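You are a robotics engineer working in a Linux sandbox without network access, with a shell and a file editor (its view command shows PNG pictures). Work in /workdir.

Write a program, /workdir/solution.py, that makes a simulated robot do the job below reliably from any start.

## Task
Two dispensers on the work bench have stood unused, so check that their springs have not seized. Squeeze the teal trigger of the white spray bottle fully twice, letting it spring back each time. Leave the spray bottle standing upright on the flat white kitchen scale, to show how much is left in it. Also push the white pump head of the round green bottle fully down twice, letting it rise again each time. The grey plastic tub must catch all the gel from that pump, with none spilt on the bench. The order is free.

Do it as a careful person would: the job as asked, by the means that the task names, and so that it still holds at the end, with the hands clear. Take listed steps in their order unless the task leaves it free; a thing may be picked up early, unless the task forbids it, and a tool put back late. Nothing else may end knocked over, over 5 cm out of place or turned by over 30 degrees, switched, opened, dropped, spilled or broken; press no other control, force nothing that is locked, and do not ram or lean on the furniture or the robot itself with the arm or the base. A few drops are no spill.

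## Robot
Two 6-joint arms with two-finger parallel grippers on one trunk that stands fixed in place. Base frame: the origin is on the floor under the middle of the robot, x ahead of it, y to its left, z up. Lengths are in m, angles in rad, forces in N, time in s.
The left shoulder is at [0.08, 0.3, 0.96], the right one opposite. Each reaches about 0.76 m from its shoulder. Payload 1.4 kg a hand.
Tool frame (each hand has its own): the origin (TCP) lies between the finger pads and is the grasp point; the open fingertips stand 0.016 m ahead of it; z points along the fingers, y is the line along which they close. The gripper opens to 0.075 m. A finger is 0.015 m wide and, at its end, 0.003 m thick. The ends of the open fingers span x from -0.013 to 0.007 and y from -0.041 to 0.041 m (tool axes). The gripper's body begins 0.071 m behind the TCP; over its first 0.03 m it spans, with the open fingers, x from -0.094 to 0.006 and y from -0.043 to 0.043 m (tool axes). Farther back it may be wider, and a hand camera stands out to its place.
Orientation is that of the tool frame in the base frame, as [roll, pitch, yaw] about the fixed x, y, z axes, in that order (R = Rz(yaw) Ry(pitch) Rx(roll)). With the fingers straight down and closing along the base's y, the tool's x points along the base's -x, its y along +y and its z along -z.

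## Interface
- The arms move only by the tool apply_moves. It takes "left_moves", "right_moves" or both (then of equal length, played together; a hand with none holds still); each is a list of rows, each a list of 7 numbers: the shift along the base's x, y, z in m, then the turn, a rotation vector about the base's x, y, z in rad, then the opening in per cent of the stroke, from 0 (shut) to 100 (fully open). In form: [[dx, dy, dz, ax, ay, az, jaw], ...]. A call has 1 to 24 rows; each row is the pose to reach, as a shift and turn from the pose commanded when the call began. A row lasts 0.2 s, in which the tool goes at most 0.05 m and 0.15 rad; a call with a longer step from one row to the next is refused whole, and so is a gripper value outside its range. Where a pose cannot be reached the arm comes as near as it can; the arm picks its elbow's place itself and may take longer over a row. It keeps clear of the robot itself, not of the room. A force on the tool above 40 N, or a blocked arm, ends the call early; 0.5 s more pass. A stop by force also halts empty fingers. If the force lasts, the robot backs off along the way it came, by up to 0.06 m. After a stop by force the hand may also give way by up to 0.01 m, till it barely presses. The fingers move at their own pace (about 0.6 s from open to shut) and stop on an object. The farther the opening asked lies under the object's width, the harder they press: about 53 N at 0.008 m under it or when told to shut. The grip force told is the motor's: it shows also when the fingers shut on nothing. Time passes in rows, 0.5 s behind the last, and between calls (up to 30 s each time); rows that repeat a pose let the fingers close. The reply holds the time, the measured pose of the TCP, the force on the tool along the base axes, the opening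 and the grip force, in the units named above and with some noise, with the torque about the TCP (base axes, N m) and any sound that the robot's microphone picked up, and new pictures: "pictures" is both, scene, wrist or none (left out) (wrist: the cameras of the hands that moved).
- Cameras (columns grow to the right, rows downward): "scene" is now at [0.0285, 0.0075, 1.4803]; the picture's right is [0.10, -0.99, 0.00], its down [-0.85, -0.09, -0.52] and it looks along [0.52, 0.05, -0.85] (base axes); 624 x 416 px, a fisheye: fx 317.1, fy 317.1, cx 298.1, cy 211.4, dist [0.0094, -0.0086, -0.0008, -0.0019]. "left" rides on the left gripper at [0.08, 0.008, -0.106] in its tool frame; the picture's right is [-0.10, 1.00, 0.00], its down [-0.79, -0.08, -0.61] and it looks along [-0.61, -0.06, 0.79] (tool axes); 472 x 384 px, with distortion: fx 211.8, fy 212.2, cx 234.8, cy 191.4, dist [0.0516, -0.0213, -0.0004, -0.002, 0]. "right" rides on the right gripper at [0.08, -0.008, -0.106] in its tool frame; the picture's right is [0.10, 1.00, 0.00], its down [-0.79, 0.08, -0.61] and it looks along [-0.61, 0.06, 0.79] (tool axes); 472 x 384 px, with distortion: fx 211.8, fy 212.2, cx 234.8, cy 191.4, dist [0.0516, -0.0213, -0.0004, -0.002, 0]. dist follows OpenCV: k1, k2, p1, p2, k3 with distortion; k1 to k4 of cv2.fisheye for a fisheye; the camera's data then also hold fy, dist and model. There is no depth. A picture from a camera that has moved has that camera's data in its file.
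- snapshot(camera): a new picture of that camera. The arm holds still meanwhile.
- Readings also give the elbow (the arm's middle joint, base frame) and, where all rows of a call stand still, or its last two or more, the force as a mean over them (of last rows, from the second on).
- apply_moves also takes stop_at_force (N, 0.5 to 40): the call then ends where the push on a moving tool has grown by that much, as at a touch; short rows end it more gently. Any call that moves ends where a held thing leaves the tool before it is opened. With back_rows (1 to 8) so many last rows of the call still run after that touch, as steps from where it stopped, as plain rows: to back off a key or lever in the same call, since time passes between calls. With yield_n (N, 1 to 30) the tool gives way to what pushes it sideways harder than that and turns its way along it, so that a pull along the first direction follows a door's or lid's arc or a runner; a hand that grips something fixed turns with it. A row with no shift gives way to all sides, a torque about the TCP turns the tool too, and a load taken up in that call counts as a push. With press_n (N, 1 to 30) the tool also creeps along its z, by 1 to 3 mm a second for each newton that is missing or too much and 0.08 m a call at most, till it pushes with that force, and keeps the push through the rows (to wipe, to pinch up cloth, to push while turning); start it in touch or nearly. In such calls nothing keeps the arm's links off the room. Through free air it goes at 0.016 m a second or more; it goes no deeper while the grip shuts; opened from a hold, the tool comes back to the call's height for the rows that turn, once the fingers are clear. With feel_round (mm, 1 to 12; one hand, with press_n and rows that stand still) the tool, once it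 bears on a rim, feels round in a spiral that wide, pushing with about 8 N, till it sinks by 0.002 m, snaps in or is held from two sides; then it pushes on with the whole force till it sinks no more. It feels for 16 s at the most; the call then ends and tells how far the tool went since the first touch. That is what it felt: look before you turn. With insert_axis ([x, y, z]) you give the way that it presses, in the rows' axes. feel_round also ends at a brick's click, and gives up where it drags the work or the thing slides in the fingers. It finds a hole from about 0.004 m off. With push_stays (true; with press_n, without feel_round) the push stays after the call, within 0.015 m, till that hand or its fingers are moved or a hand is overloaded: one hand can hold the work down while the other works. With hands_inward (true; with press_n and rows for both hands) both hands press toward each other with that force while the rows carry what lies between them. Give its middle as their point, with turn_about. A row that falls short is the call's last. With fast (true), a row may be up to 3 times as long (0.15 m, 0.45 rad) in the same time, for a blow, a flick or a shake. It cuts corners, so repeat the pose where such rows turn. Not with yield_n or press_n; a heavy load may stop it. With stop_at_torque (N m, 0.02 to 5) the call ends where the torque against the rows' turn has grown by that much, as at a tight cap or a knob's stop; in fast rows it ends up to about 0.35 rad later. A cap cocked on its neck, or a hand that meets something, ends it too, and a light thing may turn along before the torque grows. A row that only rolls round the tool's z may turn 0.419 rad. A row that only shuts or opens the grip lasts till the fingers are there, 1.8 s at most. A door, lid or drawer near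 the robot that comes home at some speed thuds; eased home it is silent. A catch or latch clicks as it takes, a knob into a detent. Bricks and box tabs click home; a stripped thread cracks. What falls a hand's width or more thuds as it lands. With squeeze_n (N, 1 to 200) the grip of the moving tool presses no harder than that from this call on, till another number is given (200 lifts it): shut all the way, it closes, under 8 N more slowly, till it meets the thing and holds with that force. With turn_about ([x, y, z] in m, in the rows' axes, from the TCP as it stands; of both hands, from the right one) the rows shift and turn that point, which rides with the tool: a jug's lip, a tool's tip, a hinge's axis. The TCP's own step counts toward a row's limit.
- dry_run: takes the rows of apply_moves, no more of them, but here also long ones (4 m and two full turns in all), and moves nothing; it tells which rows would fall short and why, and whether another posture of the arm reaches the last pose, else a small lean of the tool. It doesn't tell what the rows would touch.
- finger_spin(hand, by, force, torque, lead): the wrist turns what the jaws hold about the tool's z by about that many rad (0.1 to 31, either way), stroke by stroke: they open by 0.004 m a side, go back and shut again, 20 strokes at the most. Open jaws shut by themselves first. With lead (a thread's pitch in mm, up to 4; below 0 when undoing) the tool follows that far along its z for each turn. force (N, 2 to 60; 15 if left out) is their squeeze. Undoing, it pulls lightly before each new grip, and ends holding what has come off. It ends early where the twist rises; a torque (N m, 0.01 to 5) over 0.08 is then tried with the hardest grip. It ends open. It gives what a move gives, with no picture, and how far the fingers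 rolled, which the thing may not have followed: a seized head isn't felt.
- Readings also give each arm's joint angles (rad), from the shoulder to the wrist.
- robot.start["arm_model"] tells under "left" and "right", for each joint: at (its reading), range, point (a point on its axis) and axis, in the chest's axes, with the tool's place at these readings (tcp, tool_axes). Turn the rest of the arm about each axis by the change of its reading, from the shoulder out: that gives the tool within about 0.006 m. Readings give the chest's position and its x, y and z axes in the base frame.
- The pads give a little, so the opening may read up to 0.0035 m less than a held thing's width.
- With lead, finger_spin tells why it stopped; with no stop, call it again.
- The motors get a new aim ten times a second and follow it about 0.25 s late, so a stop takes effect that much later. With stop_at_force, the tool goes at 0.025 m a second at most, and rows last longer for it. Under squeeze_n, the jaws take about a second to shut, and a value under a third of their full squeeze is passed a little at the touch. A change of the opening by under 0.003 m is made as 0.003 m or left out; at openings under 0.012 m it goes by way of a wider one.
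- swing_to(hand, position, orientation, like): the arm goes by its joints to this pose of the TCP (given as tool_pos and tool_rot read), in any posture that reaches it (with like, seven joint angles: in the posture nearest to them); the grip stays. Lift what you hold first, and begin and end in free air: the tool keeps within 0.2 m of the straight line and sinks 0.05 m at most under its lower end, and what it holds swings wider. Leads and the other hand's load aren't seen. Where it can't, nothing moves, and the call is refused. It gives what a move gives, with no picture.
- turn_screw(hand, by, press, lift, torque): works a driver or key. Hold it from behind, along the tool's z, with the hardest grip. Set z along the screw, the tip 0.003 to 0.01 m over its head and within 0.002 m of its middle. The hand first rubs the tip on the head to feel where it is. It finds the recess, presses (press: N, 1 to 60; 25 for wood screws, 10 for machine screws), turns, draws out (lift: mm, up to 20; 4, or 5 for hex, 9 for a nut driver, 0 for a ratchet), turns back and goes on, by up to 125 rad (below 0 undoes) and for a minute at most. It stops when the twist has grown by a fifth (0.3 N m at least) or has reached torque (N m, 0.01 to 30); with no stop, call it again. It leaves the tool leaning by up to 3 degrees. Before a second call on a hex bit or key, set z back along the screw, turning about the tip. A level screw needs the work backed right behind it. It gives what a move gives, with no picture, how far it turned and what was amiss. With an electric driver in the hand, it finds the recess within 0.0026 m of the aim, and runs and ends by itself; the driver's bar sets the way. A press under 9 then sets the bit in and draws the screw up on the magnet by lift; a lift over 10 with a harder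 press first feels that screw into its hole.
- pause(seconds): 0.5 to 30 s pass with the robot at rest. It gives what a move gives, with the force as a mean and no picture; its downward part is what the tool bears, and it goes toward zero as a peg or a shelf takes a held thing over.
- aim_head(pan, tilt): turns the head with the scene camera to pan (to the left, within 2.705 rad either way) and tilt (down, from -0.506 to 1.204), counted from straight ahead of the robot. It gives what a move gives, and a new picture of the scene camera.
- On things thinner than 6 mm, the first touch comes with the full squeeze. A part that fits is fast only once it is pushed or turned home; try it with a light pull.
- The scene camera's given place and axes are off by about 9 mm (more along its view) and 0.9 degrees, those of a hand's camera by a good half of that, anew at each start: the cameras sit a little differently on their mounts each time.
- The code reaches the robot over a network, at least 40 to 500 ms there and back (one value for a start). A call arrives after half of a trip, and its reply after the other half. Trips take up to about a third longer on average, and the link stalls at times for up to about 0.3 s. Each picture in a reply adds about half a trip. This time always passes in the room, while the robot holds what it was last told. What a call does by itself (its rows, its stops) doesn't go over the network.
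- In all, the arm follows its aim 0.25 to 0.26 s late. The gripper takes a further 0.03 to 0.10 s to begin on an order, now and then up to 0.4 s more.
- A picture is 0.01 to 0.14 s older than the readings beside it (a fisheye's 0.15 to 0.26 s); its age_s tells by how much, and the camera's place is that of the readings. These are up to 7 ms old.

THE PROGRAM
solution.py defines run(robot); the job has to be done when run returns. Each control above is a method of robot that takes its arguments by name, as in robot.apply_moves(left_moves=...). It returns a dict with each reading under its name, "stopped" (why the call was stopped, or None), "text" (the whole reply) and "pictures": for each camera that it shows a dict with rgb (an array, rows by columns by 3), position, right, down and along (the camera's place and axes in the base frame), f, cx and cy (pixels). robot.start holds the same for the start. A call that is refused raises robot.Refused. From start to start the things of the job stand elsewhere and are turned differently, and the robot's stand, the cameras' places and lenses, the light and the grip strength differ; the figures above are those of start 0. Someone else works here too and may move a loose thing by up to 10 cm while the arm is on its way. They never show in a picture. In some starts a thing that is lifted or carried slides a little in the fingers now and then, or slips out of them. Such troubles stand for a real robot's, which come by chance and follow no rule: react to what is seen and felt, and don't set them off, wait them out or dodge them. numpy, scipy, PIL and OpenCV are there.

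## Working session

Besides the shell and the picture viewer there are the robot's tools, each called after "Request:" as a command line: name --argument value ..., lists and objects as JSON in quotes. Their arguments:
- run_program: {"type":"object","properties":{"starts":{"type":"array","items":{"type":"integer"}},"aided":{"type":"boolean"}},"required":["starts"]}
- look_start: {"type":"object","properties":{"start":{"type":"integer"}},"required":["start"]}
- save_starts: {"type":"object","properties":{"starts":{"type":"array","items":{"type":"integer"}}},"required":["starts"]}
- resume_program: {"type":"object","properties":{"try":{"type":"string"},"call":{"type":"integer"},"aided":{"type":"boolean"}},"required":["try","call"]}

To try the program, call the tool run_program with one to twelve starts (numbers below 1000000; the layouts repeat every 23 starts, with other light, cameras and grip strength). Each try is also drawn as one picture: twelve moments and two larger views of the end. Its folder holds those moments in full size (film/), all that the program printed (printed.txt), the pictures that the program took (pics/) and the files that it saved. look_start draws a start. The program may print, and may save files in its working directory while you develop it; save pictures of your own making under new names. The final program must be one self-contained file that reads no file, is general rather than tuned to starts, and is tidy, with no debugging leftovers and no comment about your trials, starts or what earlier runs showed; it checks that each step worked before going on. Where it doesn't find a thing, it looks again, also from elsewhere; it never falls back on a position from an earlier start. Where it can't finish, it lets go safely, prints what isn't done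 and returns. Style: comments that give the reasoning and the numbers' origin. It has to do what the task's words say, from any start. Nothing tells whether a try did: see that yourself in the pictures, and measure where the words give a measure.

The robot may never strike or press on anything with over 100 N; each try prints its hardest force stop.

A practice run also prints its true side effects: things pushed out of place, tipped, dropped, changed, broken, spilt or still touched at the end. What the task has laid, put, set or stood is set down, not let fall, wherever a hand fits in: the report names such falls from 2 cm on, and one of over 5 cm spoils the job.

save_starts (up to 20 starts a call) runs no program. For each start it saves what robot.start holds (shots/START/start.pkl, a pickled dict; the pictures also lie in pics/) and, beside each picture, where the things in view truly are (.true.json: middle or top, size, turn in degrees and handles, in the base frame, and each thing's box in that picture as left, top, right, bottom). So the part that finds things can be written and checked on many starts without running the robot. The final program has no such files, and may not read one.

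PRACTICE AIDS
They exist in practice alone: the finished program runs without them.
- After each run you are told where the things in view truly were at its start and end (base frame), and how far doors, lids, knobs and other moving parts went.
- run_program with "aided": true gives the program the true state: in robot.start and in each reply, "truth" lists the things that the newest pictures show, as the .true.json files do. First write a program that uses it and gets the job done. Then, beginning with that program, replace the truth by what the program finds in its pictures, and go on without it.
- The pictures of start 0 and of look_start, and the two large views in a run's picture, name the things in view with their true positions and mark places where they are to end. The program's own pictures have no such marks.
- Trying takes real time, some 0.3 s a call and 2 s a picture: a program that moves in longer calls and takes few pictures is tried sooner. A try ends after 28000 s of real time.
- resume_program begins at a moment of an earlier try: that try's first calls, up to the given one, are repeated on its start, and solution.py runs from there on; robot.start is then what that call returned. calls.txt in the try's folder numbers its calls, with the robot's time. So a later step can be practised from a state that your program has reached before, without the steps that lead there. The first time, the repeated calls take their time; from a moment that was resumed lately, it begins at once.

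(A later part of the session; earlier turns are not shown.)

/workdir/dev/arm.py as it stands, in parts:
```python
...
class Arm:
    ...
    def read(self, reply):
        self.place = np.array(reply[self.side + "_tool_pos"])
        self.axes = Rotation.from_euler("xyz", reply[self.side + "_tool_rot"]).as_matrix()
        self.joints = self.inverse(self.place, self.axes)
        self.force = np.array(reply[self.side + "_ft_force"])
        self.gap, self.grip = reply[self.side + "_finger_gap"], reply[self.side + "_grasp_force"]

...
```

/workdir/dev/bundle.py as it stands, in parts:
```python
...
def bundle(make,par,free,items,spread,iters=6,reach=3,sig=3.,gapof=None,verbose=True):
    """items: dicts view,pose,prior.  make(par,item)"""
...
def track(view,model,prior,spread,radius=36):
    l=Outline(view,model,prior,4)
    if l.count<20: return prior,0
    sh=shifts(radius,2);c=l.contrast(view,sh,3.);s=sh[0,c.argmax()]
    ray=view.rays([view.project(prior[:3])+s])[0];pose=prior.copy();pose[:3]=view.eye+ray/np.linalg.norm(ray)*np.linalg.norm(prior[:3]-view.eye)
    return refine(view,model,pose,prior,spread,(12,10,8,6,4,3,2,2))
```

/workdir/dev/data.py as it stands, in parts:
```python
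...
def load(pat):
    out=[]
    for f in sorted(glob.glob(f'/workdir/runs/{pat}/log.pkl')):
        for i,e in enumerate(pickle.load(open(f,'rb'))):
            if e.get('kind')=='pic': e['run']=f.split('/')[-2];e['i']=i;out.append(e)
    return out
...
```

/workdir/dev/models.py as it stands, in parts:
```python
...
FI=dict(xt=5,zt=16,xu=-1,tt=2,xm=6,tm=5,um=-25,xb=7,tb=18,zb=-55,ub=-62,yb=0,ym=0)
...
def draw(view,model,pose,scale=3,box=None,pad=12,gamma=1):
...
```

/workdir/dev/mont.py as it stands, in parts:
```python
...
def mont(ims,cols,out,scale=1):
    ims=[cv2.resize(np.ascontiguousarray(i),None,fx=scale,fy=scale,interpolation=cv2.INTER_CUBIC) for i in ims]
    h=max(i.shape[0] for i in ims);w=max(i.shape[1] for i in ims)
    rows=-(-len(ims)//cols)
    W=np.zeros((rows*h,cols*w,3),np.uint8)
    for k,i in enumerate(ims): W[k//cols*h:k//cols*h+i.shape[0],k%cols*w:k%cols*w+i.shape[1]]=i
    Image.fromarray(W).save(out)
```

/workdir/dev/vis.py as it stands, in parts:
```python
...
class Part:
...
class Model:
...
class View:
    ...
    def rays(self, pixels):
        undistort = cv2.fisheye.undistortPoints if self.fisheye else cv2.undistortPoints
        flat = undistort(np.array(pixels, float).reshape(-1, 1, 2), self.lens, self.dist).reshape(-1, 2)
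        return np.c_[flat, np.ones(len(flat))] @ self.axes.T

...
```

```bash
cd /workdir; cat dev/vis.py; cat dev/models.py
```

```text
import cv2
import numpy as np
from scipy.ndimage import gaussian_filter1d
from scipy.spatial import ConvexHull
from scipy.spatial.transform import Rotation

def turn(vector):
    return Rotation.from_rotvec(vector).as_matrix()
def turn_z(angle):
    return turn([0, 0, angle])

class Part:
    def __init__(self, colour, points, moves=False):
        hull = ConvexHull(points)
        self.colour, self.moves = colour, moves
        self.corners = hull.points[hull.vertices]
        self.planes = np.unique(hull.equations.round(7), axis=0)

    def entry(self, eye, rays):
        slope = rays @ self.planes[:, :3].T
        slope[np.abs(slope) < 1e-9] = 1e-9
        cut = -(self.planes[:, :3] @ eye + self.planes[:, 3]) / slope
        enter = np.where(slope < 0, cut, 0).max(1)
        leave = np.where(slope > 0, cut, np.inf).min(1)
        return np.where(enter < leave, enter, np.inf)

def lathe(colour, rings, moves=False, power=2.0, centre=0.0, n=20):
    """rings: (height, radius) or (height, half length, half width) in mm"""
    angle = np.arange(n) * 2 * np.pi / n
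    c, s = (np.sign(v) * np.abs(v) ** (2 / power) for v in (np.cos(angle), np.sin(angle)))
    return Part(colour, np.vstack([np.c_[centre + r[1] * c, r[-1] * s, np.full(n, r[0])] for r in rings]) / 1000, moves)

def slab(colour, profile, half_width, moves=False):
    """profile (x, z[, half width]) in mm"""
    return Part(colour, np.array([(p[0], side * (p[2] if len(p) > 2 else half_width), p[1]) for p in profile for side in (-1, 1)]) / 1000, moves)

def tray(colour, rings, radius):
    angle = np.radians([0, 22.5, 45, 67.5, 90])
    return Part(colour, np.array([(i * (a - radius + radius * np.cos(t)), j * (b - radius + radius * np.sin(t)), h)
                                  for h, a, b in rings for i in (-1, 1) for j in (-1, 1) for t in angle]) / 1000)

class Model:
    def __init__(self, parts, anchor, joint=None):
        self.parts, self.anchor, self.joint = parts, np.array(anchor, float), joint

    def frames(self, pose):
        """pose: x y z of the anchor, yaw, lean x, lean y, joint"""
        R = turn([pose[4], pose[5], 0]) @ turn_z(pose[3])
        fixed = R, pose[:3] - R @ self.anchor
        if self.joint is None:
            return fixed, fixed
        Rj, tj = self.joint(pose[6])
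        return fixed, (R @ Rj, R @ tj + fixed[1])

    def placed(self, pose):
        frames = self.frames(pose)
        return [(part, *frames[part.moves]) for part in self.parts]

    def locate(self, pose, points, moving):
        (R, t), (Rm, tm) = self.frames(pose)
        return np.where(moving[:, None], points @ Rm.T + tm, points @ R.T + t)

def ramp(value, low, high):
    return np.clip((value - low) / (high - low), 0, 1)

class View:
    def __init__(self, picture):
        self.rgb = picture["rgb"].astype(np.float32)
        self.eye = np.array(picture["position"], float)
        self.axes = Rotation.from_matrix(np.array([picture[k] for k in ("right", "down", "along")]).T).as_matrix()
        self.lens = np.array([[picture["f"], 0, picture["cx"]], [0, picture["fy"], picture["cy"]], [0, 0, 1]])
        self.dist = np.array(picture["dist"], float)
        self.fisheye = picture["model"] == "fisheye"
        self.screens = []
        r, g, b = cv2.split(cv2.GaussianBlur(self.rgb, (0, 0), 0.7))
        top, low = np.maximum(np.maximum(r, g), b), np.minimum(np.minimum(r, g), b)
        plain = 1 - ramp((top - low) / (top + 10), 0.14, 0.28)
        self.maps = {
            "teal": ramp((np.minimum(g, b) - r - 0.5 * np.abs(g - b)) / (top + 15), 0.08, 0.30),
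            "green": ramp((g - np.maximum(r, b)) / (g + 15), 0.05, 0.18),
            "white": plain * ramp(top, 90, 190),
            "grey": plain * ramp(top, 40, 70),
            "black": 1 - ramp(top, 50, 130)}

    def project(self, points):
        x, y, z = np.moveaxis((points - self.eye) @ self.axes, -1, 0)
        k = self.dist
        if self.fisheye:
            off = np.hypot(x, y) + 1e-12
            a = np.arctan2(off, z)
            scale = a * np.polyval([k[3], k[2], k[1], k[0], 1], a * a) / off
            u, v = x * scale, y * scale
        else:
            x, y = x / np.maximum(z, 1e-3), y / np.maximum(z, 1e-3)
            r2 = np.minimum(x * x + y * y, 3)
            scale = np.polyval([k[4], k[1], k[0], 1], r2)
            u = x * scale + 2 * k[2] * x * y + k[3] * (r2 + 2 * x * x)
            v = y * scale + 2 * k[3] * x * y + k[2] * (r2 + 2 * y * y)
        return np.stack([u, v], -1) * self.lens.diagonal()[:2] + self.lens[:2, 2]

    def rays(self, pixels):
        undistort = cv2.fisheye.undistortPoints if self.fisheye else cv2.undistortPoints
        flat = undistort(np.array(pixels, float).reshape(-1, 1, 2), self.lens, self.dist).reshape(-1, 2)
        return np.c_[flat, np.ones(len(flat))] @ self.axes.T

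    def first_hit(self, solids, pixels):
        rays = self.rays(pixels)
        depth = np.array([part.entry((self.eye - t) @ R, rays @ R) for part, R, t in solids])
        return np.where(np.isfinite(depth.min(0)), depth.argmin(0), -1)

def sample(image, pixels):
    pixels = pixels.astype(np.float32)
    return cv2.remap(image, pixels[..., 0], pixels[..., 1], cv2.INTER_LINEAR, borderMode=cv2.BORDER_REPLICATE)

class Outline:
    def __init__(self, view, model, pose, spacing=3.0):
        solids = model.placed(pose)
        points, pixels, normals, owner = [], [], [], []
        for index, (part, R, t) in enumerate(solids):
            seen = (part.corners @ R.T + t - view.eye) @ view.axes
            if seen[:, 2].min() < 0.01:
                continue
            flat = seen[:, :2] / seen[:, 2:]
            order = cv2.convexHull(flat.astype(np.float32), returnPoints=False).ravel()
            order = np.r_[order, order[0]]
            ring = part.corners[order]
            length = np.r_[0, np.cumsum(np.linalg.norm(np.diff(view.project(ring @ R.T + t), axis=0), axis=1))]
            at = np.linspace(0, length[-1], int(np.clip(length[-1] / spacing, 4, 120)), endpoint=False) + 1.0
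            here, ahead = (np.stack([np.interp(s % length[-1], length, c) for c in ring.T], 1) for s in (at, at + 0.1))
            uv = view.project(here @ R.T + t)
            along = view.project(ahead @ R.T + t) - uv
            points.append(here), pixels.append(uv), owner.append(np.full(len(at), index))
            normals.append(along[:, ::-1] * [1, -1] / (np.linalg.norm(along, axis=1, keepdims=True) + 1e-12))
        if not points:
            self.count = 0
            return
        points, pixels, normals, owner = map(np.concatenate, (points, pixels, normals, owner))
        everything = solids + view.screens
        colours = np.array([part.colour for part, _, _ in everything] + ["none"])
        inner, outer, beyond = view.first_hit(everything, np.vstack([pixels + d * normals for d in (-0.7, 0.7, 2.5)])).reshape(3, -1)
        keep = (inner == owner) & (colours[outer] != colours[owner]) & (colours[beyond] != colours[owner]) & (beyond < len(solids))
        keep &= ((pixels > 4) & (pixels < np.array(view.rgb.shape[1::-1]) - 5)).all(1)
        self.points, self.pixels, self.normals = points[keep], pixels[keep], normals[keep]
        self.colour = colours[owner[keep]]
        self.moving = np.array([part.moves for part in model.parts])[owner[keep]]
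        self.weight = np.where(self.colour == "teal", 3.0, 1.0)
        self.count = len(self.points)
        self.owner = owner[keep]

    def colour_at(self, view, offsets):
        """offsets (n or 1, m, 2)"""
        places = self.pixels[:, None] + offsets
        values = np.zeros(places.shape[:2], np.float32)
        for colour in set(self.colour):
            rows = self.colour == colour
            values[rows] = sample(view.maps[colour], places[rows])
        return values

    def contrast(self, view, shifts, depth=2.0):
        step = depth * self.normals[:, None]
        return self.weight @ (self.colour_at(view, shifts - step) - self.colour_at(view, shifts + step)) / self.weight.sum()

    def edges(self, view, reach):
        steps = np.arange(-reach - 2, reach + 2.1, 0.5)
        across = steps[None, :, None] * self.normals[:, None]
        along = (self.normals[:, ::-1] * [1, -1])[:, None]
        profile = sum(sample(view.rgb, self.pixels[:, None] + across + side * along) for side in (-1, 0, 1)) / 3
        slope = 2 * np.linalg.norm(gaussian_filter1d(profile, 1.3, axis=1, order=1), axis=2)
        own = self.colour_at(view, across)
        gate = 0.15 * own[:, :-8] + np.clip(own[:, :-8] - own[:, 8:], 0, 1)
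        before, slope, after, steps = slope[:, 3:-5], slope[:, 4:-4], slope[:, 5:-3], steps[4:-4]
        merit = np.sqrt(slope * gate) * ((slope >= before) & (slope > after))
        best = np.arange(self.count), (merit * np.exp(-0.5 * (steps / reach) ** 2)).argmax(1)
        bend = np.maximum(2 * slope[best] - before[best] - after[best], 1e-6)
        offset = steps[best[1]] + 0.25 * np.clip((after[best] - before[best]) / bend, -1, 1)
        return offset, ramp(merit[best], 0.4, 3.0)

def refine(view, model, pose, prior, spread, reaches=(8, 6, 4, 3, 2, 2)):
    pose, spread = np.array(pose, float), np.array(spread, float)
    free = np.flatnonzero(spread)
    for reach in reaches:
        line = Outline(view, model, pose)
        if line.count < 20:
            return pose, 0.0
        offset, trust = line.edges(view, reach)
        jac = np.stack([((view.project(model.locate(pose + 1e-3 * spread * (np.arange(7) == k), line.points, line.moving))
                          - line.pixels) * line.normals).sum(1) / 1e-3 for k in free], 1)
        pull, step = (prior - pose)[free] / spread[free], np.zeros(len(free))
        for width in (1.0, 0.6, 0.35, 0.25):
            weight = 0.3 * line.weight * trust / (1 + ((offset - jac @ step) / (width * reach)) ** 2) ** 2
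            step = np.linalg.solve(jac.T @ (weight[:, None] * jac) + np.eye(len(free)), jac.T @ (weight * offset) + pull)
        pose[free] += step * spread[free]
    match = line.weight @ (trust * (np.abs(offset - jac @ step) < 1.0)) / line.weight.sum()
    return pose, match
from vis import *
def hinge(angle):
    R = turn([0, angle, 0]); pivot = np.array([0.032, 0, 0.248])
    return R, pivot - R @ pivot
SP=dict(a0=51,b0=26,a1=54,b1=29,h2=85,a2=54,b2=29,h3=112,a3=49,b3=27,h4=172,a4=16,b4=15,rn=13.5,hc0=206,hc1=226,rc=15.5,rs=10,
  w=14,x0=-38,z0=229,x0b=-34,z0b=227,x1=-18,z1=238,x2=-31,z2=261,x3=-22,z3=269,x4=47,z4=269,z5=245,x6=12,wf=12,
  xn=60,zn0=247,zn1=263,wn=8,t0=33,t1=41,t2=39,t3=46.5,zt=218,t4=37.5,t5=43,zb=197,wt=7,pw=2.6)
def spray(d):
    globals().update(d)
    return Model([
    lathe("white",[(0,a0,b0),(8,a1,b1),(h2,a2,b2),(h3,a3,b3)],power=pw),
    Part("white",np.vstack([lathe("white",[(h3-1,a3,b3),(h3,a3,b3)],power=pw).corners,lathe("white",[(h4-1,a4,b4),(h4,a4,b4)]).corners])),
    lathe("white",[(h4,rn),(hc0,rn)]),
    lathe("teal",[(hc0,rc),(hc1,rc)]),
    lathe("teal",[(hc1,rs),(z1,rs)]),
    slab("white",[(x0,z0),(x0b,z0b),(x1,z1),(x1,z3),(x3,z3),(x2,z2)],w),
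    slab("white",[(x1,z1),(x6,z1),(x4,z5,wf),(x4,z4,wf),(x1,z3)],w),
    slab("teal",[(x4,zn0),(xn,zn0),(xn,zn1),(x4,zn1)],wn),
    slab("teal",[(t0,243),(t1,243),(t3,zt),(t2,zt)],wt,True),
    slab("teal",[(t2,zt),(t3,zt),(t5,zb),(t4,zb)],wt,True)],(0,0,0.215),hinge)
PU=dict(r0=47,h1=92,r2=42,h2=105,h3=126,rc=16,rs=5,hh=167,rh=17,hh2=181,rh2=13,sz0=171,sz1=166,sl=97,sw=3.5,sd=152)
def pump(d):
    globals().update(d)
    return Model([
    lathe("green",[(0,r0-3),(4,r0),(h1,r0),(h2,r2),(h3,rc)],n=28),
    lathe("green",[(h3,rc),(141,rc)]),
    lathe("white",[(141,rs),(hh,rs)],True,n=12),
    lathe("white",[(hh,rh),(hh2,rh),(185,rh2)],True),
    slab("white",[(rh,sz0+sw),(rh,sz0-sw),(sl+sw,sz1+sw),(sl+sw,sz1-sw)],sw,True),
    lathe("white",[(sd,sw*.8),(sz1,sw*.8)],True,centre=sl,n=8)],(0,0,0.14),lambda s:(np.eye(3),np.array([0,0,-s])))
SC=dict(a=110,b=85,r=18)
def scale(d): return Model([tray("white",[(3,d['a'],d['b']),(18,d['a'],d['b'])],d['r'])],(0,0,0.018))
TU=dict(a0=135,b0=155,a=150,b=170,r=30)
def tub(d): return Model([tray("grey",[(0,d['a0'],d['b0']),(95,d['a'],d['b']),(100,d['a'],d['b'])],d['r'])],(0,0,0.1))
FI=dict(xt=5,zt=16,xu=-1,tt=2,xm=6,tm=5,um=-25,xb=7,tb=18,zb=-55,ub=-62,yb=0,ym=0)
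def hand(d,gap):
    globals().update(d);g=gap*500
    parts=[]
    for s in(-1,1):
        mid=[(xm,ym,-15),(xm,tm,-15),(um,0,-15),(um,1,-15)]
        for pts in([(xt,0,zt),(xt,tt,zt),(xu,0,zt),(xu,tt,zt)]+mid, mid+[(xb,yb,-66),(xb,tb,zb),(xb,tb,-64),(ub,0,-55),(ub,tb,-66),(ub,0,-66)]):
            parts.append(Part("black",np.array([(x,s*(g+y),z) for x,y,z in pts])/1000))
    return Model(parts,(0,0,0))
def draw(view,model,pose,scale=3,box=None,pad=12,gamma=1):
    l=Outline(view,model,pose,1.5)
    if l.count==0: return np.zeros((10,10,3),np.uint8)
    if box is None: box=np.r_[np.maximum(l.pixels.min(0)-pad,0),l.pixels.max(0)+pad].astype(int)
    im=(255*(view.rgb[box[1]:box[3],box[0]:box[2]]/255)**gamma).astype(np.uint8)
    if scale>20: scale=scale/max(im.shape[:2])
    im=cv2.resize(im,None,fx=scale,fy=scale,interpolation=cv2.INTER_CUBIC)
    for p,c in zip(l.pixels,l.colour):
        q=((p-box[:2]+.5)*scale-.5).round().astype(int)
        if 0<=q[0]<im.shape[1] and 0<=q[1]<im.shape[0]: cv2.circle(im,tuple(map(int,q)),1 if scale>2.5 else 0,(255,0,0) if c!='teal' else (255,255,0),-1)
    return im if view.fisheye else im[::-1,::-1]
```

```bash
cd /workdir; cat dev/data.py dev/bundle.py dev/c_hand.py dev/e12.py dev/mont.py
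```

```text
import pickle,glob,numpy as np
def thing(truth,name):
    if isinstance(truth,dict): truth=truth['things']
    for t in truth or []:
        if t['name']==name: return t
def load(pat):
    out=[]
    for f in sorted(glob.glob(f'/workdir/runs/{pat}/log.pkl')):
        for i,e in enumerate(pickle.load(open(f,'rb'))):
            if e.get('kind')=='pic': e['run']=f.split('/')[-2];e['i']=i;out.append(e)
    return out
def true_pose(e,what):
    T=e['truth']
    if what=='spray':
        s=thing(T,'spray bottle');t=thing(T,'spray bottle trigger')
        return s and np.array([*s['centre'][:2],s['centre'][2]+.08,np.radians(s['yaw']+180),0,0,np.radians(t['now']) if t else 0])
    if what=='pump':
        s=thing(T,'stain gel pump bottle');t=thing(T,'stain gel pump')
        return s and np.array([*s['centre'][:2],1.004,np.radians(s['yaw']-90),0,0,t['now'] if t else 0])
    if what=='scale':
        s=thing(T,'kitchen scale');return s and np.array([*s['centre'][:2],.878,np.radians(s['yaw']+90),0,0,0])
    if what=='tub':
        s=thing(T,'drip tub');return s and np.array([*s['centre'][:2],.96,np.radians(s['yaw']-90),0,0,0])
from models import *
from scipy.spatial import ConvexHull
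def hulldist(view,model,pose,owner,flat):
    """signed distance (normalised plane) of the points from their part's outline"""
    out=np.zeros(len(owner))
    for k,(part,R,t) in enumerate(model.placed(pose)):
        m=owner==k
        if not m.any(): continue
        s=(part.corners@R.T+t-view.eye)@view.axes;f=s[:,:2]/np.maximum(s[:,2:],.005)
        h=f[cv2.convexHull(f.astype(np.float32),returnPoints=False).ravel()]
        e=np.roll(h,-1,0)-h;n=e[:,::-1]*[1,-1];n/=np.linalg.norm(n,axis=1,keepdims=True)+1e-12
        out[m]=(flat[m]@n.T-(n*h).sum(1)).max(1)
    return out
def bundle(make,par,free,items,spread,iters=6,reach=3,sig=3.,gapof=None,verbose=True):
    """items: dicts view,pose,prior.  make(par,item)"""
    par=dict(par);p0=dict(par);spread=np.array(spread,float);fr=np.flatnonzero(spread)
    for it in range(iters):
        S=np.zeros((len(free),)*2);g=np.zeros(len(free));ms=[]
        cache={}
        def M(k,item):
            key=(k,item.get('key'))
            if key not in cache:
                d=dict(par)
                if k is not None:d[k]+=.1 if k!='pw' else .01
                cache[key]=make(d,item)
            return cache[key]
        for item in items:
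            v=item['view'];m=M(None,item)
            item['pose'],mt=refine(v,m,item['pose'],item['prior'],spread,(reach+1,reach,2));ms.append(mt);item['match']=mt
            if mt<.25: continue
            l=Outline(v,m,item['pose']);off,tr=l.edges(v,reach)
            px=l.pixels+off[:,None]*l.normals
            def fl(px): r=v.rays(px)@v.axes;return r[:,:2]/r[:,2:]
            flat=fl(px);r=hulldist(v,m,item['pose'],l.owner,flat)
            sc=1/np.maximum(np.abs(hulldist(v,m,item['pose'],l.owner,fl(l.pixels+l.normals))),1e-3)
            Jp=np.stack([(hulldist(v,m,item['pose']+1e-3*spread*(np.arange(7)==k),l.owner,flat)-r)/1e-3 for k in fr],1)*sc[:,None]
            Js=np.stack([(hulldist(v,M(k,item),item['pose'],l.owner,flat)-r)/.1 for k in free],1)*sc[:,None]
            r=r*sc;w=.3*l.weight*tr/(1+(r/(.5*reach))**2)**2
            A=Jp.T@(w[:,None]*Jp)+np.eye(len(fr));B=Jp.T@(w[:,None]*Js);gp=Jp.T@(w*r)+(item['pose']-item['prior'])[fr]/spread[fr]
            S+=Js.T@(w[:,None]*Js)-B.T@np.linalg.solve(A,B);g+=Js.T@(w*r)-B.T@np.linalg.solve(A,gp)
        sc=np.array([1 if k!='pw' else .1 for k in free])
        d0=np.array([par[k]-p0[k] for k in free])/sc
        lam=1/sig**2*len(items)/10
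        d=-np.linalg.solve(S+lam*np.eye(len(free)),g+lam*d0*.3)
        d=np.clip(d,-2,2)
        for k,x,s in zip(free,d,sc): par[k]=round(par[k]+x*s,2)
        if verbose: print(it,'match %.3f min %.2f'%(np.mean(ms),min(ms)),'step %.2f'%abs(d).max(),flush=True)
    return par
def shifts(r,step):
    a=np.arange(-r,r+.1,step);return np.stack(np.meshgrid(a,a),-1).reshape(1,-1,2).astype(np.float32)
def track(view,model,prior,spread,radius=36):
    l=Outline(view,model,prior,4)
    if l.count<20: return prior,0
    sh=shifts(radius,2);c=l.contrast(view,sh,3.);s=sh[0,c.argmax()]
    ray=view.rays([view.project(prior[:3])+s])[0];pose=prior.copy();pose[:3]=view.eye+ray/np.linalg.norm(ray)*np.linalg.norm(prior[:3]-view.eye)
    return refine(view,model,pose,prior,spread,(12,10,8,6,4,3,2,2))
from bundle import *;from data import *;from mont import *
np.set_printoptions(precision=1,suppress=True,linewidth=150)
E=[e for e in load('009*')+load('013*') if e['cam']!='scene' and e['tag'] in('spray','pump far')]
def toolview(e):
    v=View(e['pic']);v.eye=e['R'].T@(v.eye-e['p']);v.axes=e['R'].T@v.axes;return v
seen=set();items=[]
for e in E:
    k=(e['run'],e['cam'])
    if k in seen: continue
    seen.add(k);items.append(dict(view=toolview(e),prior=np.zeros(7),key=round(e['gap'],3),e=e))
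sp=[.003,.003,.004,.008,.008,.008,0]
for it in items:
    it['pose'],m=track(it['view'],hand(FI,it['key']),np.zeros(7),sp,10);print(it['e']['run'],it['e']['cam'],it['view'].eye*1000,it['pose']*1000,round(m,2))
mont([draw(it['view'],hand(FI,it['key']),it['pose'],480,box=np.array([0,150,472,384])) for it in items[:8]],2,'../tmp/m0.png',1.5)
def work(robot):
    global DEBUG
    DEBUG=False
    a=Arm(robot,'right');L=Arm(robot,'left')
    for b,s in((L,1),(a,-1)):
        b.reach(np.array([b.place[0]-.03,b.place[1],max(1.0,b.place[2])]),b.axes)
        b.reach(np.array([0.36,0.33*s,1.13]),pointing(0,.5))
    robot.aim_head(pan=0,tilt=.8)
    T=snap(a,'scene','park')['truth']
    pump=np.array(thing(T,'stain gel pump')['handles'][0])
    R=max((pointing(np.radians(az),.07,np.pi/2) for az in range(0,90,1) if a.inverse(pump,pointing(np.radians(az),.07,np.pi/2))[4]<1.25),key=lambda R:R[1,2]);v=R[:,2]
    p0=pump+[0,0,.005]+R[:,0]*.003
    a.jaw=0
    a.reach(p0+[0,0,.06]-.03*v,R,2);snap(a,tag='pump far')
    a.reach(p0+[0,0,.025],R,3);t=snap(a,tag='pump near')
    print('pump',pump,'moved',np.array(thing(t['truth'],'stain gel pump')['handles'][0])-pump)
    def at(F):
        q=a.inverse(p0-[0,0,min(.013,F/1600)+F*.0003],R);return q+a.bias-F*a.give(q)
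    def show(tag):
        t=snap(a,tag='pump press');b=thing(t['truth'],'stain gel pump bottle')
        print(tag,now(t,'stain gel pump'),a.force,((a.place-p0)*1000).round(1),'lag',a.aim-a.joints,'gap',a.gap,b['centre'],b['tilt'])
    for k in range(2):
        a.play([at(12)]*3,pace=.02);show('12')
        F=12
        for lag in(.145,.160):
            F+=(lag-(a.aim-a.joints)[1])/abs(a.give(a.joints)[1])
            a.play([at(F)]*3,pace=.02)
        show('F %.1f'%F)
        a.jaw=11;a.play([a.aim]*3);show('open')
        a.play([a.inverse(p0+[0,0,.03],R)+a.bias]);a.jaw=0
        if abs(a.aim-a.joints).max()>.05:a.forget();print('forgot')
        a.reach(p0+[0,0,.025],R,3);print('up',now(snap(a,tag='pump near'),'stain gel pump'))
    a.reach(p0+[0,0,.07]-.03*v,R)
    a.reach(np.array([0.36,-0.33,1.13]),pointing(0,.5))
    a=L
    sb=thing(snap(a,'scene','park')['truth'],'spray bottle');print('bottle moved?',np.array(sb['centre'])-thing(T,'spray bottle')['centre'])
    c=np.array(sb['centre']);c[2]=1.068;yaw=sb['yaw']+180
    k=min(range(-8,8),key=lambda k:abs(yaw+90*k+35));az=np.radians(np.clip(yaw+90*k,-72,3));print('bottle',c,yaw,'az',yaw+90*k,'side' if k%2 else 'axial')
    for daz,d,pit in((0,.15,.3),(0,.09,.1),(0,.05,0)):
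        R=pointing(az+daz,pit);p=c-R[:,2]*d
        if a.room(p,R)<.02: print('skip',daz,d);continue
        a.reach(p,R,2);t=snap(a,tag='spray');s=thing(t['truth'],'spray bottle');print(s and (s['centre'],s['yaw']))
        if s and np.linalg.norm(np.array(s['centre'])-sb['centre'])>.005: print('MOVED');break
    else:
      if k%2:
        g=c+turn_z(np.radians(yaw))[:,0]*.0135-R[:,2]*.005
        a.reach(g-R[:,2]*.035,R,3);snap(a,tag='spray');a.reach(g,R,2,pace=.012);snap(a,tag='spray in')
        for n in range(2):
            for sq in ((20,30,200) if n==0 else (200,)):
                a.jaw=0;a.play([a.aim]*4,squeeze_n=sq);t=snap(a,tag='squeeze');s=thing(t['truth'],'spray bottle')
                print('sq',sq,'gap',a.gap,'grip',a.grip,now(t,'spray bottle trigger'),s and (s['centre'],s['tilt'],s['yaw']))
            a.jaw=100;a.play([a.aim]*2);print('open',now(snap(a,tag='spray in'),'spray bottle trigger'))
    a.reach(c-R[:,2]*.12,R)
    a.reach(np.array([0.36,0.33,1.13]),pointing(0,.5));snap(a,'scene','end')
import sys,pickle,numpy as np,cv2
from PIL import Image
def mont(ims,cols,out,scale=1):
    ims=[cv2.resize(np.ascontiguousarray(i),None,fx=scale,fy=scale,interpolation=cv2.INTER_CUBIC) for i in ims]
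    h=max(i.shape[0] for i in ims);w=max(i.shape[1] for i in ims)
    rows=-(-len(ims)//cols)
    W=np.zeros((rows*h,cols*w,3),np.uint8)
    for k,i in enumerate(ims): W[k//cols*h:k//cols*h+i.shape[0],k%cols*w:k%cols*w+i.shape[1]]=i
    Image.fromarray(W).save(out)
```

```bash
cd /workdir/dev; cat > c_h0.py <<'E'
from bundle import *;from data import *;from mont import *
E=[e for e in load('013*') if e['cam']=='left' and e['tag']=='spray']
seen={}
for e in E: seen.setdefault(e['run'],e)
L=list(seen.values())[:2]
E=[e for e in load('013*') if e['cam']=='right' and e['tag']=='pump far']
L+=E[:2]
ims=[(255*(e['pic']['rgb'][130:]/255)**.6).astype(np.uint8) for e in L]
mont(ims,2,'../tmp/m0.png',2)
print([ (e['run'],e['gap']) for e in L])
E
python c_h0.py
```

```text
[('013_start1', 0.075), ('013_start10', 0.075), ('013_start1', 0.0), ('013_start10', 0.0)]
```

View /workdir/tmp/m0.png

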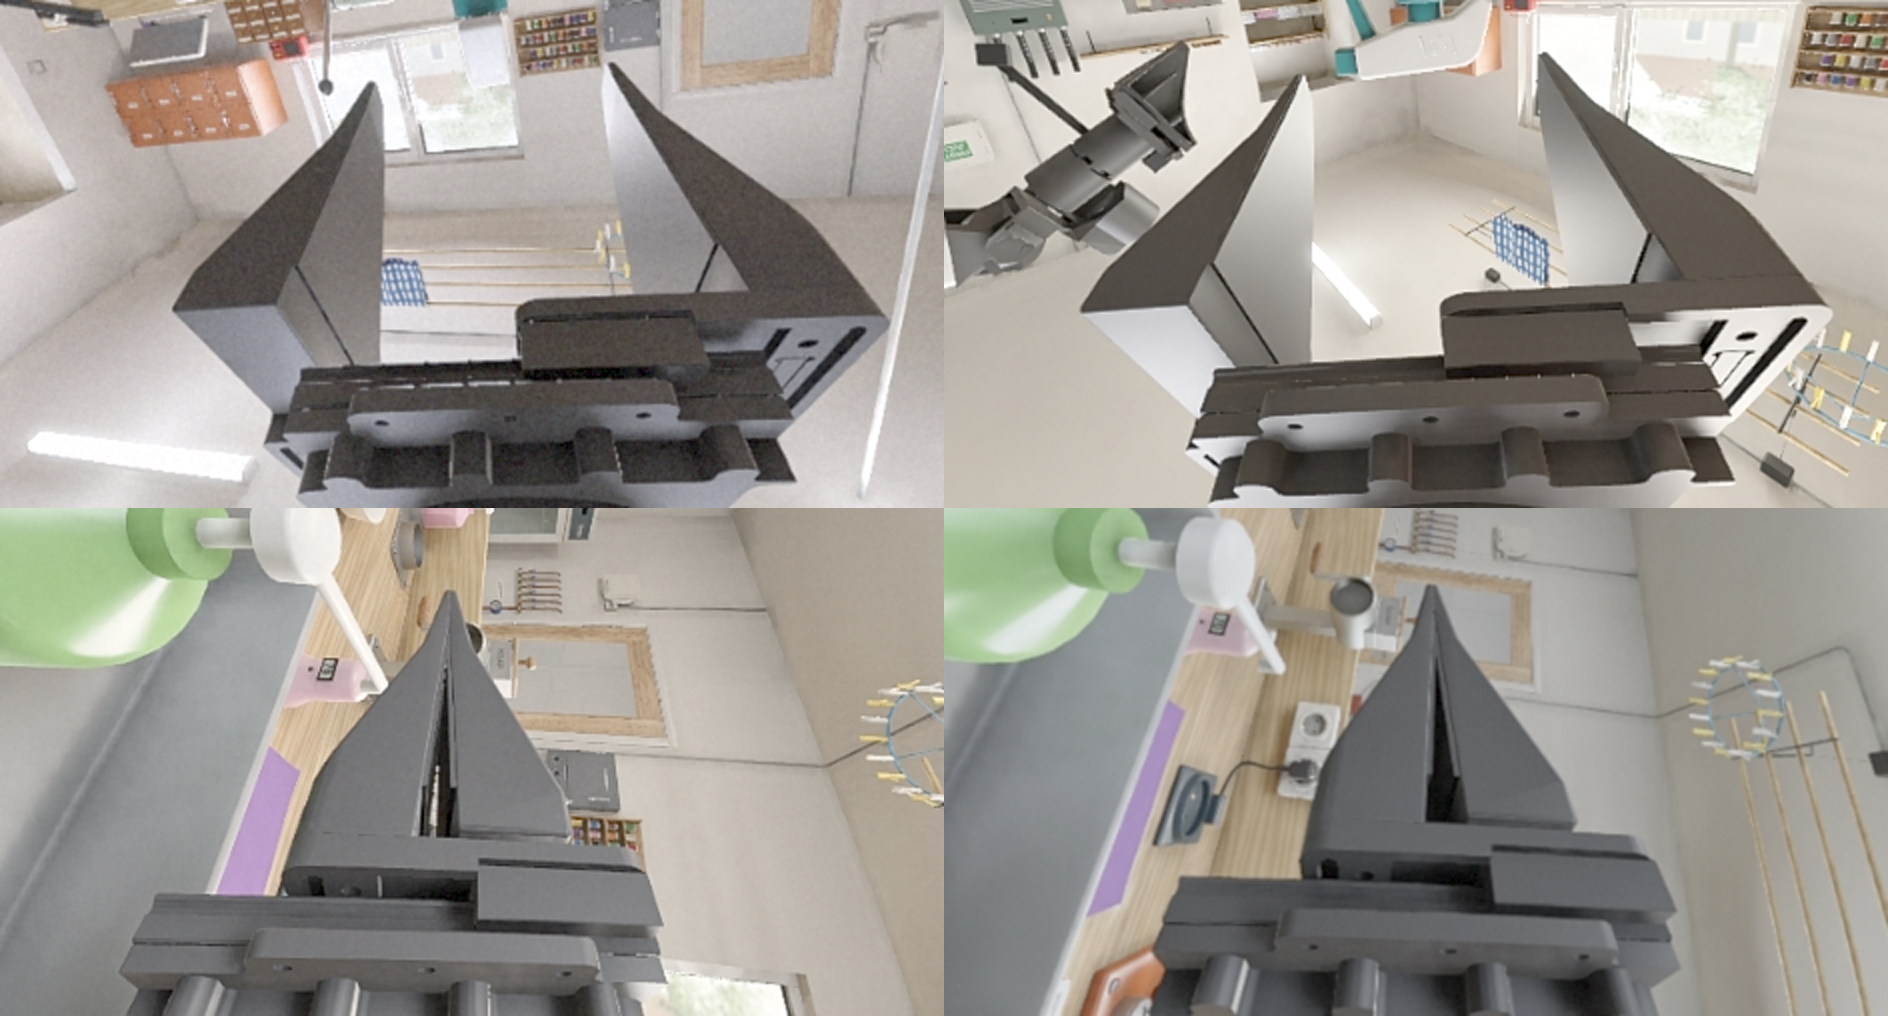

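```bash
cd /workdir/dev; cat > c_h1.py <<'E'
from bundle import *;from data import *;from mont import *
np.set_printoptions(precision=1,suppress=True,linewidth=150)
def toolview(e):
    v=View(e['pic']);v.eye=e['R'].T@(v.eye-e['p']);v.axes=e['R'].T@v.axes;return v
E=[e for e in load('013*') if e['cam']=='left' and e['tag']=='spray']
seen={}
for e in E: seen.setdefault(e['run'],e)
L=list(seen.values())[:2]
E=[e for e in load('013*') if e['cam']=='right' and e['tag']=='pump far']
L+=E[:2]
P=[[(373,83),(330,145),(195,272),(175,308),(276,304),(378,105),(381,365),(610,63),(670,118),(783,200),(880,310),(750,290),(603,85),(617,296)],
   [(1299,75),(1262,140),(1100,275),(1082,310),(1188,305),(1310,95),(1311,360),(1541,53),(1600,112),(1745,205),(1828,308),(1683,278),(1539,75),(1578,290)],
   [(450,590),(425,660),(325,770),(412,835),(478,660),(562,790),(572,838),(458,835)],
   [(1431,586),(1410,650),(1320,750),(1427,820),(1460,650),(1562,780),(1575,825),(1468,822)]]
for k,(e,pts) in enumerate(zip(L,P)):
    v=toolview(e);px=(np.array(pts)-[944*(k%2),508*(k//2)]+.5)/2-.5+[0,130]
    r=v.rays(px);t=(0.006-v.eye[0])/r[:,0];print(v.eye*1000);print(((v.eye+t[:,None]*r)*1000)[:,1:].T)
E
python c_h1.py
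```

```text
[  78.6    8.9 -106.5]
[[-30.6 -37.  -54.8 -54.6 -34.9 -26.7 -12.9  47.1  54.8  66.4  68.1  50.3  41.9  27.9]
 [ 13.8 -17.1 -54.8 -62.4 -63.1   0.6 -74.9  13.6 -16.7 -46.2 -69.6 -65.3   1.4 -65.3]]
[  78.4    6.5 -106.6]
[[-40.3 -43.4 -65.1 -64.  -43.3 -33.9 -17.7  42.   49.6  66.3  66.3  47.1  38.3  28.7]
 [ 19.2 -15.  -55.3 -62.8 -63.2   6.1 -74.4  20.  -14.2 -48.  -69.6 -63.2   6.6 -64.7]]
[  80.6   -8.5 -105.6]
[[ -7.9 -13.1 -29.5 -11.4   0.9  17.1  17.3  -3.4]
 [ 12.3 -22.6 -56.3 -68.2 -21.1 -57.9 -67.3 -67.8]]
[  79.1   -8.8 -107.1]
[[  4.2  -2.6 -20.6   0.8  11.1  28.5  28.2   8.3]
 [ 12.8 -20.6 -53.7 -67.2 -19.  -57.4 -66.6 -67.2]]
```

Request:
save_starts --starts '[23,24,25,26,27,28,29,30,31,32,33,34,35,46,47,48,49,50,51,52]'

```text
shots/23: start.pkl, pics/000_scene.true.json, pics/000_right.true.json, pics/000_left.true.json
shots/24: start.pkl, pics/000_scene.true.json, pics/000_right.true.json, pics/000_left.true.json
shots/25: start.pkl, pics/000_scene.true.json, pics/000_right.true.json, pics/000_left.true.json
shots/26: start.pkl, pics/000_scene.true.json, pics/000_right.true.json, pics/000_left.true.json
shots/27: start.pkl, pics/000_scene.true.json, pics/000_right.true.json, pics/000_left.true.json
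shots/28: start.pkl, pics/000_scene.true.json, pics/000_right.true.json, pics/000_left.true.json
shots/29: start.pkl, pics/000_scene.true.json, pics/000_right.true.json, pics/000_left.true.json
shots/30: start.pkl, pics/000_scene.true.json, pics/000_right.true.json, pics/000_left.true.json
shots/31: start.pkl, pics/000_scene.true.json, pics/000_right.true.json, pics/000_left.true.json
shots/32: start.pkl, pics/000_scene.true.json, pics/000_right.true.json, pics/000_left.true.json
shots/33: start.pkl, pics/000_scene.true.json, pics/000_right.true.json, pics/000_left.true.json
shots/34: start.pkl, pics/000_scene.true.json, pics/000_right.true.json, pics/000_left.true.json
shots/35: start.pkl, pics/000_scene.true.json, pics/000_right.true.json, pics/000_left.true.json
shots/46: start.pkl, pics/000_scene.true.json, pics/000_right.true.json, pics/000_left.true.json
shots/47: start.pkl, pics/000_scene.true.json, pics/000_right.true.json, pics/000_left.true.json
shots/48: start.pkl, pics/000_scene.true.json, pics/000_right.true.json, pics/000_left.true.json
shots/49: start.pkl, pics/000_scene.true.json, pics/000_right.true.json, pics/000_left.true.json
shots/50: start.pkl, pics/000_scene.true.json, pics/000_right.true.json, pics/000_left.true.json
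shots/51: start.pkl, pics/000_scene.true.json, pics/000_right.true.json, pics/000_left.true.json
shots/52: start.pkl, pics/000_scene.true.json, pics/000_right.true.json, pics/000_left.true.json
```

```bash
cd /workdir/dev; python - <<'E'
import re
s=open('models.py').read()
a=s.index('FI=dict');b=s.index('def draw')
s=s[:a]+'''FI=dict(zt=16,yt0=0.3,yt1=2.2,zk=-18,yk0=1,yk1=7.5,zb=-50,yb0=2.5,yb1=21.3,xt=6,xk=6,xb=6)
def hand(d,gap):
    globals().update(d);g=gap*500
    rows=[(xt,zt,yt0,yt1),(xk,zk,yk0,yk1),(xb,zb,yb0,yb1)]
    parts=[Part("black",np.array([(x-t,s*(g+y),z) for x,z,*ys in rows[k:k+2] for y in ys for t in (0,.3)])/1000) for s in(-1,1) for k in(0,1)]
    parts+=[Part("black",np.array([(x,s*(g+y),z) for x in(xb-.3,xb) for z in(zb,-60) for y in (yb0,yb1)])/1000) for s in(-1,1)][:0]
    return Model(parts,(0,0,0))
'''+s[b:]
open('models.py','w').write(s)
E
cat >> data.py <<'E'
def starts():
    from scipy.spatial.transform import Rotation
    import json
    out=[]
    for f in sorted(glob.glob('/workdir/shots/*/start.pkl'),key=lambda f:int(f.split('/')[-2])):
        s=pickle.load(open(f,'rb'));n=f.split('/')[-2]
        for cam in('left','right','scene'):
            h=cam if cam!='scene' else 'left'
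            out.append(dict(run=n,cam=cam,pic=s['pictures'][cam],p=np.array(s[h+'_tool_pos']),R=Rotation.from_euler('xyz',s[h+'_tool_rot']).as_matrix(),gap=s[h+'_finger_gap'],tag='start',truth=json.load(open(f'/workdir/shots/{n}/pics/000_{cam}.true.json'))))
    return out
E
cat > c_hand.py <<'E'
from bundle import *;from data import *;from mont import *
np.set_printoptions(precision=1,suppress=True,linewidth=150)
E=[e for e in load('009*')+load('013*') if e['cam']!='scene' and e['tag'] in('spray','pump far')]
def toolview(e):
    v=View(e['pic']);v.eye=e['R'].T@(v.eye-e['p']);v.axes=e['R'].T@v.axes;return v
seen=set();items=[]
for e in E+[e for e in starts() if e['cam']!='scene']:
    k=(e['run'],e['cam'])
    if k in seen: continue
    seen.add(k);items.append(dict(view=toolview(e),prior=np.zeros(7),key=round(e['gap'],3),e=e))
sp=[.004,.004,.004,.006,.006,.006,0]
for it in items:
    it['pose'],m=track(it['view'],hand(FI,it['key']),np.zeros(7),sp,26);it['match']=m
print(np.array([it['match'] for it in items])*10)
par=bundle(lambda d,it:hand(d,it['key']),FI,['yt0','yt1','zk','yk0','yk1','yb0','yb1','xk','xb'],items,sp,iters=5)
print(par)
P=np.array([it['pose'] for it in items])*1000;print(P.mean(0),P.std(0))
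print(np.array([it['match'] for it in items])*10)
for it in items:
    if it['e']['run'].split('start')[-1] in('1','4','10'): print(it['e']['run'],it['e']['cam'],it['pose']*1000,it['match'])
items.sort(key=lambda it:it['match'])
mont([draw(it['view'],hand(par,it['key']),it['pose'],480,box=np.array([60,140,412,320])) for it in items[:6]+items[40:43]+items[-3:]],3,'../tmp/m0.png',1.3)
E
time python c_hand.py
```

```text
[3.2 6.2 3.9 7.3 3.  6.6 3.5 7.6 4.4 7.3 4.3 7.1 4.1 7.2 4.4 6.6 3.4 5.8 4.  6.6 4.3 7.2 3.6 6.6 4.1 6.1 4.1 3.4 5.  5.1 5.6 1.2 5.1 5.  4.8 4.5 4.7
 4.5 5.4 4.8 5.  5.4 5.5 5.1 4.8 4.1 5.8 4.6 4.7 4.6 5.2 4.4 5.7 4.6 5.1 5.2 5.1 2.  4.5 3.7 3.8 3.7 5.5 4.9 5.1 4.4 4.7 4.5 5.7 3.5 5.  4.4 4.7 4.8
 4.5 4.  5.  5.6 5.3 3.4 4.9 3.1 5.1 1.2 5.2 4.4 5.1 3.7 4.9 5.2 5.  5. ]
0 match 0.483 min 0.12 step 0.94
1 match 0.530 min 0.12 step 0.56
2 match 0.548 min 0.12 step 0.29
3 match 0.553 min 0.12 step 0.16
4 match 0.554 min 0.12 step 0.10
{'zt': 16, 'yt0': np.float64(-0.94), 'yt1': np.float64(1.31), 'zk': np.float64(-17.51), 'yk0': np.float64(-0.28), 'yk1': np.float64(5.92), 'zb': -50, 'yb0': np.float64(1.71), 'yb1': np.float64(19.55), 'xt': 6, 'xk': np.float64(7.96), 'xb': np.float64(7.9)}
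[ 2.   0.1 -0.2  0.   0.4 -0.1  0. ] [4.2 3.7 3.6 1.1 1.4 0.8 0. ]
[6.1 7.4 5.9 7.6 5.8 7.7 6.4 7.8 5.9 7.7 6.5 7.7 5.8 7.6 5.9 7.5 6.3 7.7 6.  7.5 6.7 7.8 6.2 7.9 6.2 7.6 5.5 4.1 5.2 5.4 5.9 1.2 5.5 5.2 5.3 4.9 4.1
 5.  6.  5.2 5.5 5.4 5.9 5.3 5.3 4.7 6.  4.9 5.  4.8 5.3 5.  6.1 5.  5.4 5.3 5.4 2.  5.1 4.6 4.9 4.9 5.7 5.2 5.7 5.2 5.3 5.2 5.9 3.6 5.7 4.6 5.8 5.
 4.3 4.7 5.7 5.9 6.2 3.7 5.2 3.1 5.3 1.2 5.8 5.1 5.9 4.3 5.3 5.2 5.5 5.1]
009_start1 right [  0.  -10.1   0.1   0.1  -0.1  -0.2   0. ] 0.5887677844486792
009_start1 left [ 1.1  7.7  0.1  2.  -2.4  1.5  0. ] 0.7631124215542776
013_start1 right [ 0.5 -7.6  0.3 -0.1  0.2 -0.   0. ] 0.5881848639385266
013_start1 left [ 1.2  7.8  0.4  2.2 -2.6  1.5  0. ] 0.7666899677006954
013_start10 right [ 0.9  3.7  0.5  0.3 -0.5  0.3  0. ] 0.6527447211860775
013_start10 left [ 5.   1.7 -0.5 -2.6  3.3  0.3  0. ] 0.7658284387656576
013_start4 right [-0.1 -3.7  0.2  0.2 -1.3 -0.   0. ] 0.5852991174384256
013_start4 left [ 2.7  0.   1.2 -1.9  4.  -0.7  0. ] 0.7462106468443426
1 left [ 1.8  7.6  0.4  0.8 -1.1  1.3  0. ] 0.5172230349571416
1 right [ 1.6 -6.4 -2.2 -0.4  0.9 -0.2  0. ] 0.5356635333438005
4 left [ 3.8  1.4  3.5 -0.8  2.  -0.2  0. ] 0.5294478302758762
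4 right [ 0.4 -3.6  0.9  2.3 -3.1 -0.2  0. ] 0.49431024154817516
10 left [ 7.   2.3  0.2 -1.6  1.5  0.1  0. ] 0.5960778925166337
10 right [ 3.3  3.3 -0.5 -0.2 -0.3  0.6  0. ] 0.4905432882413747
real	0m12.107s
user	0m11.101s
sys	0m1.009s
```

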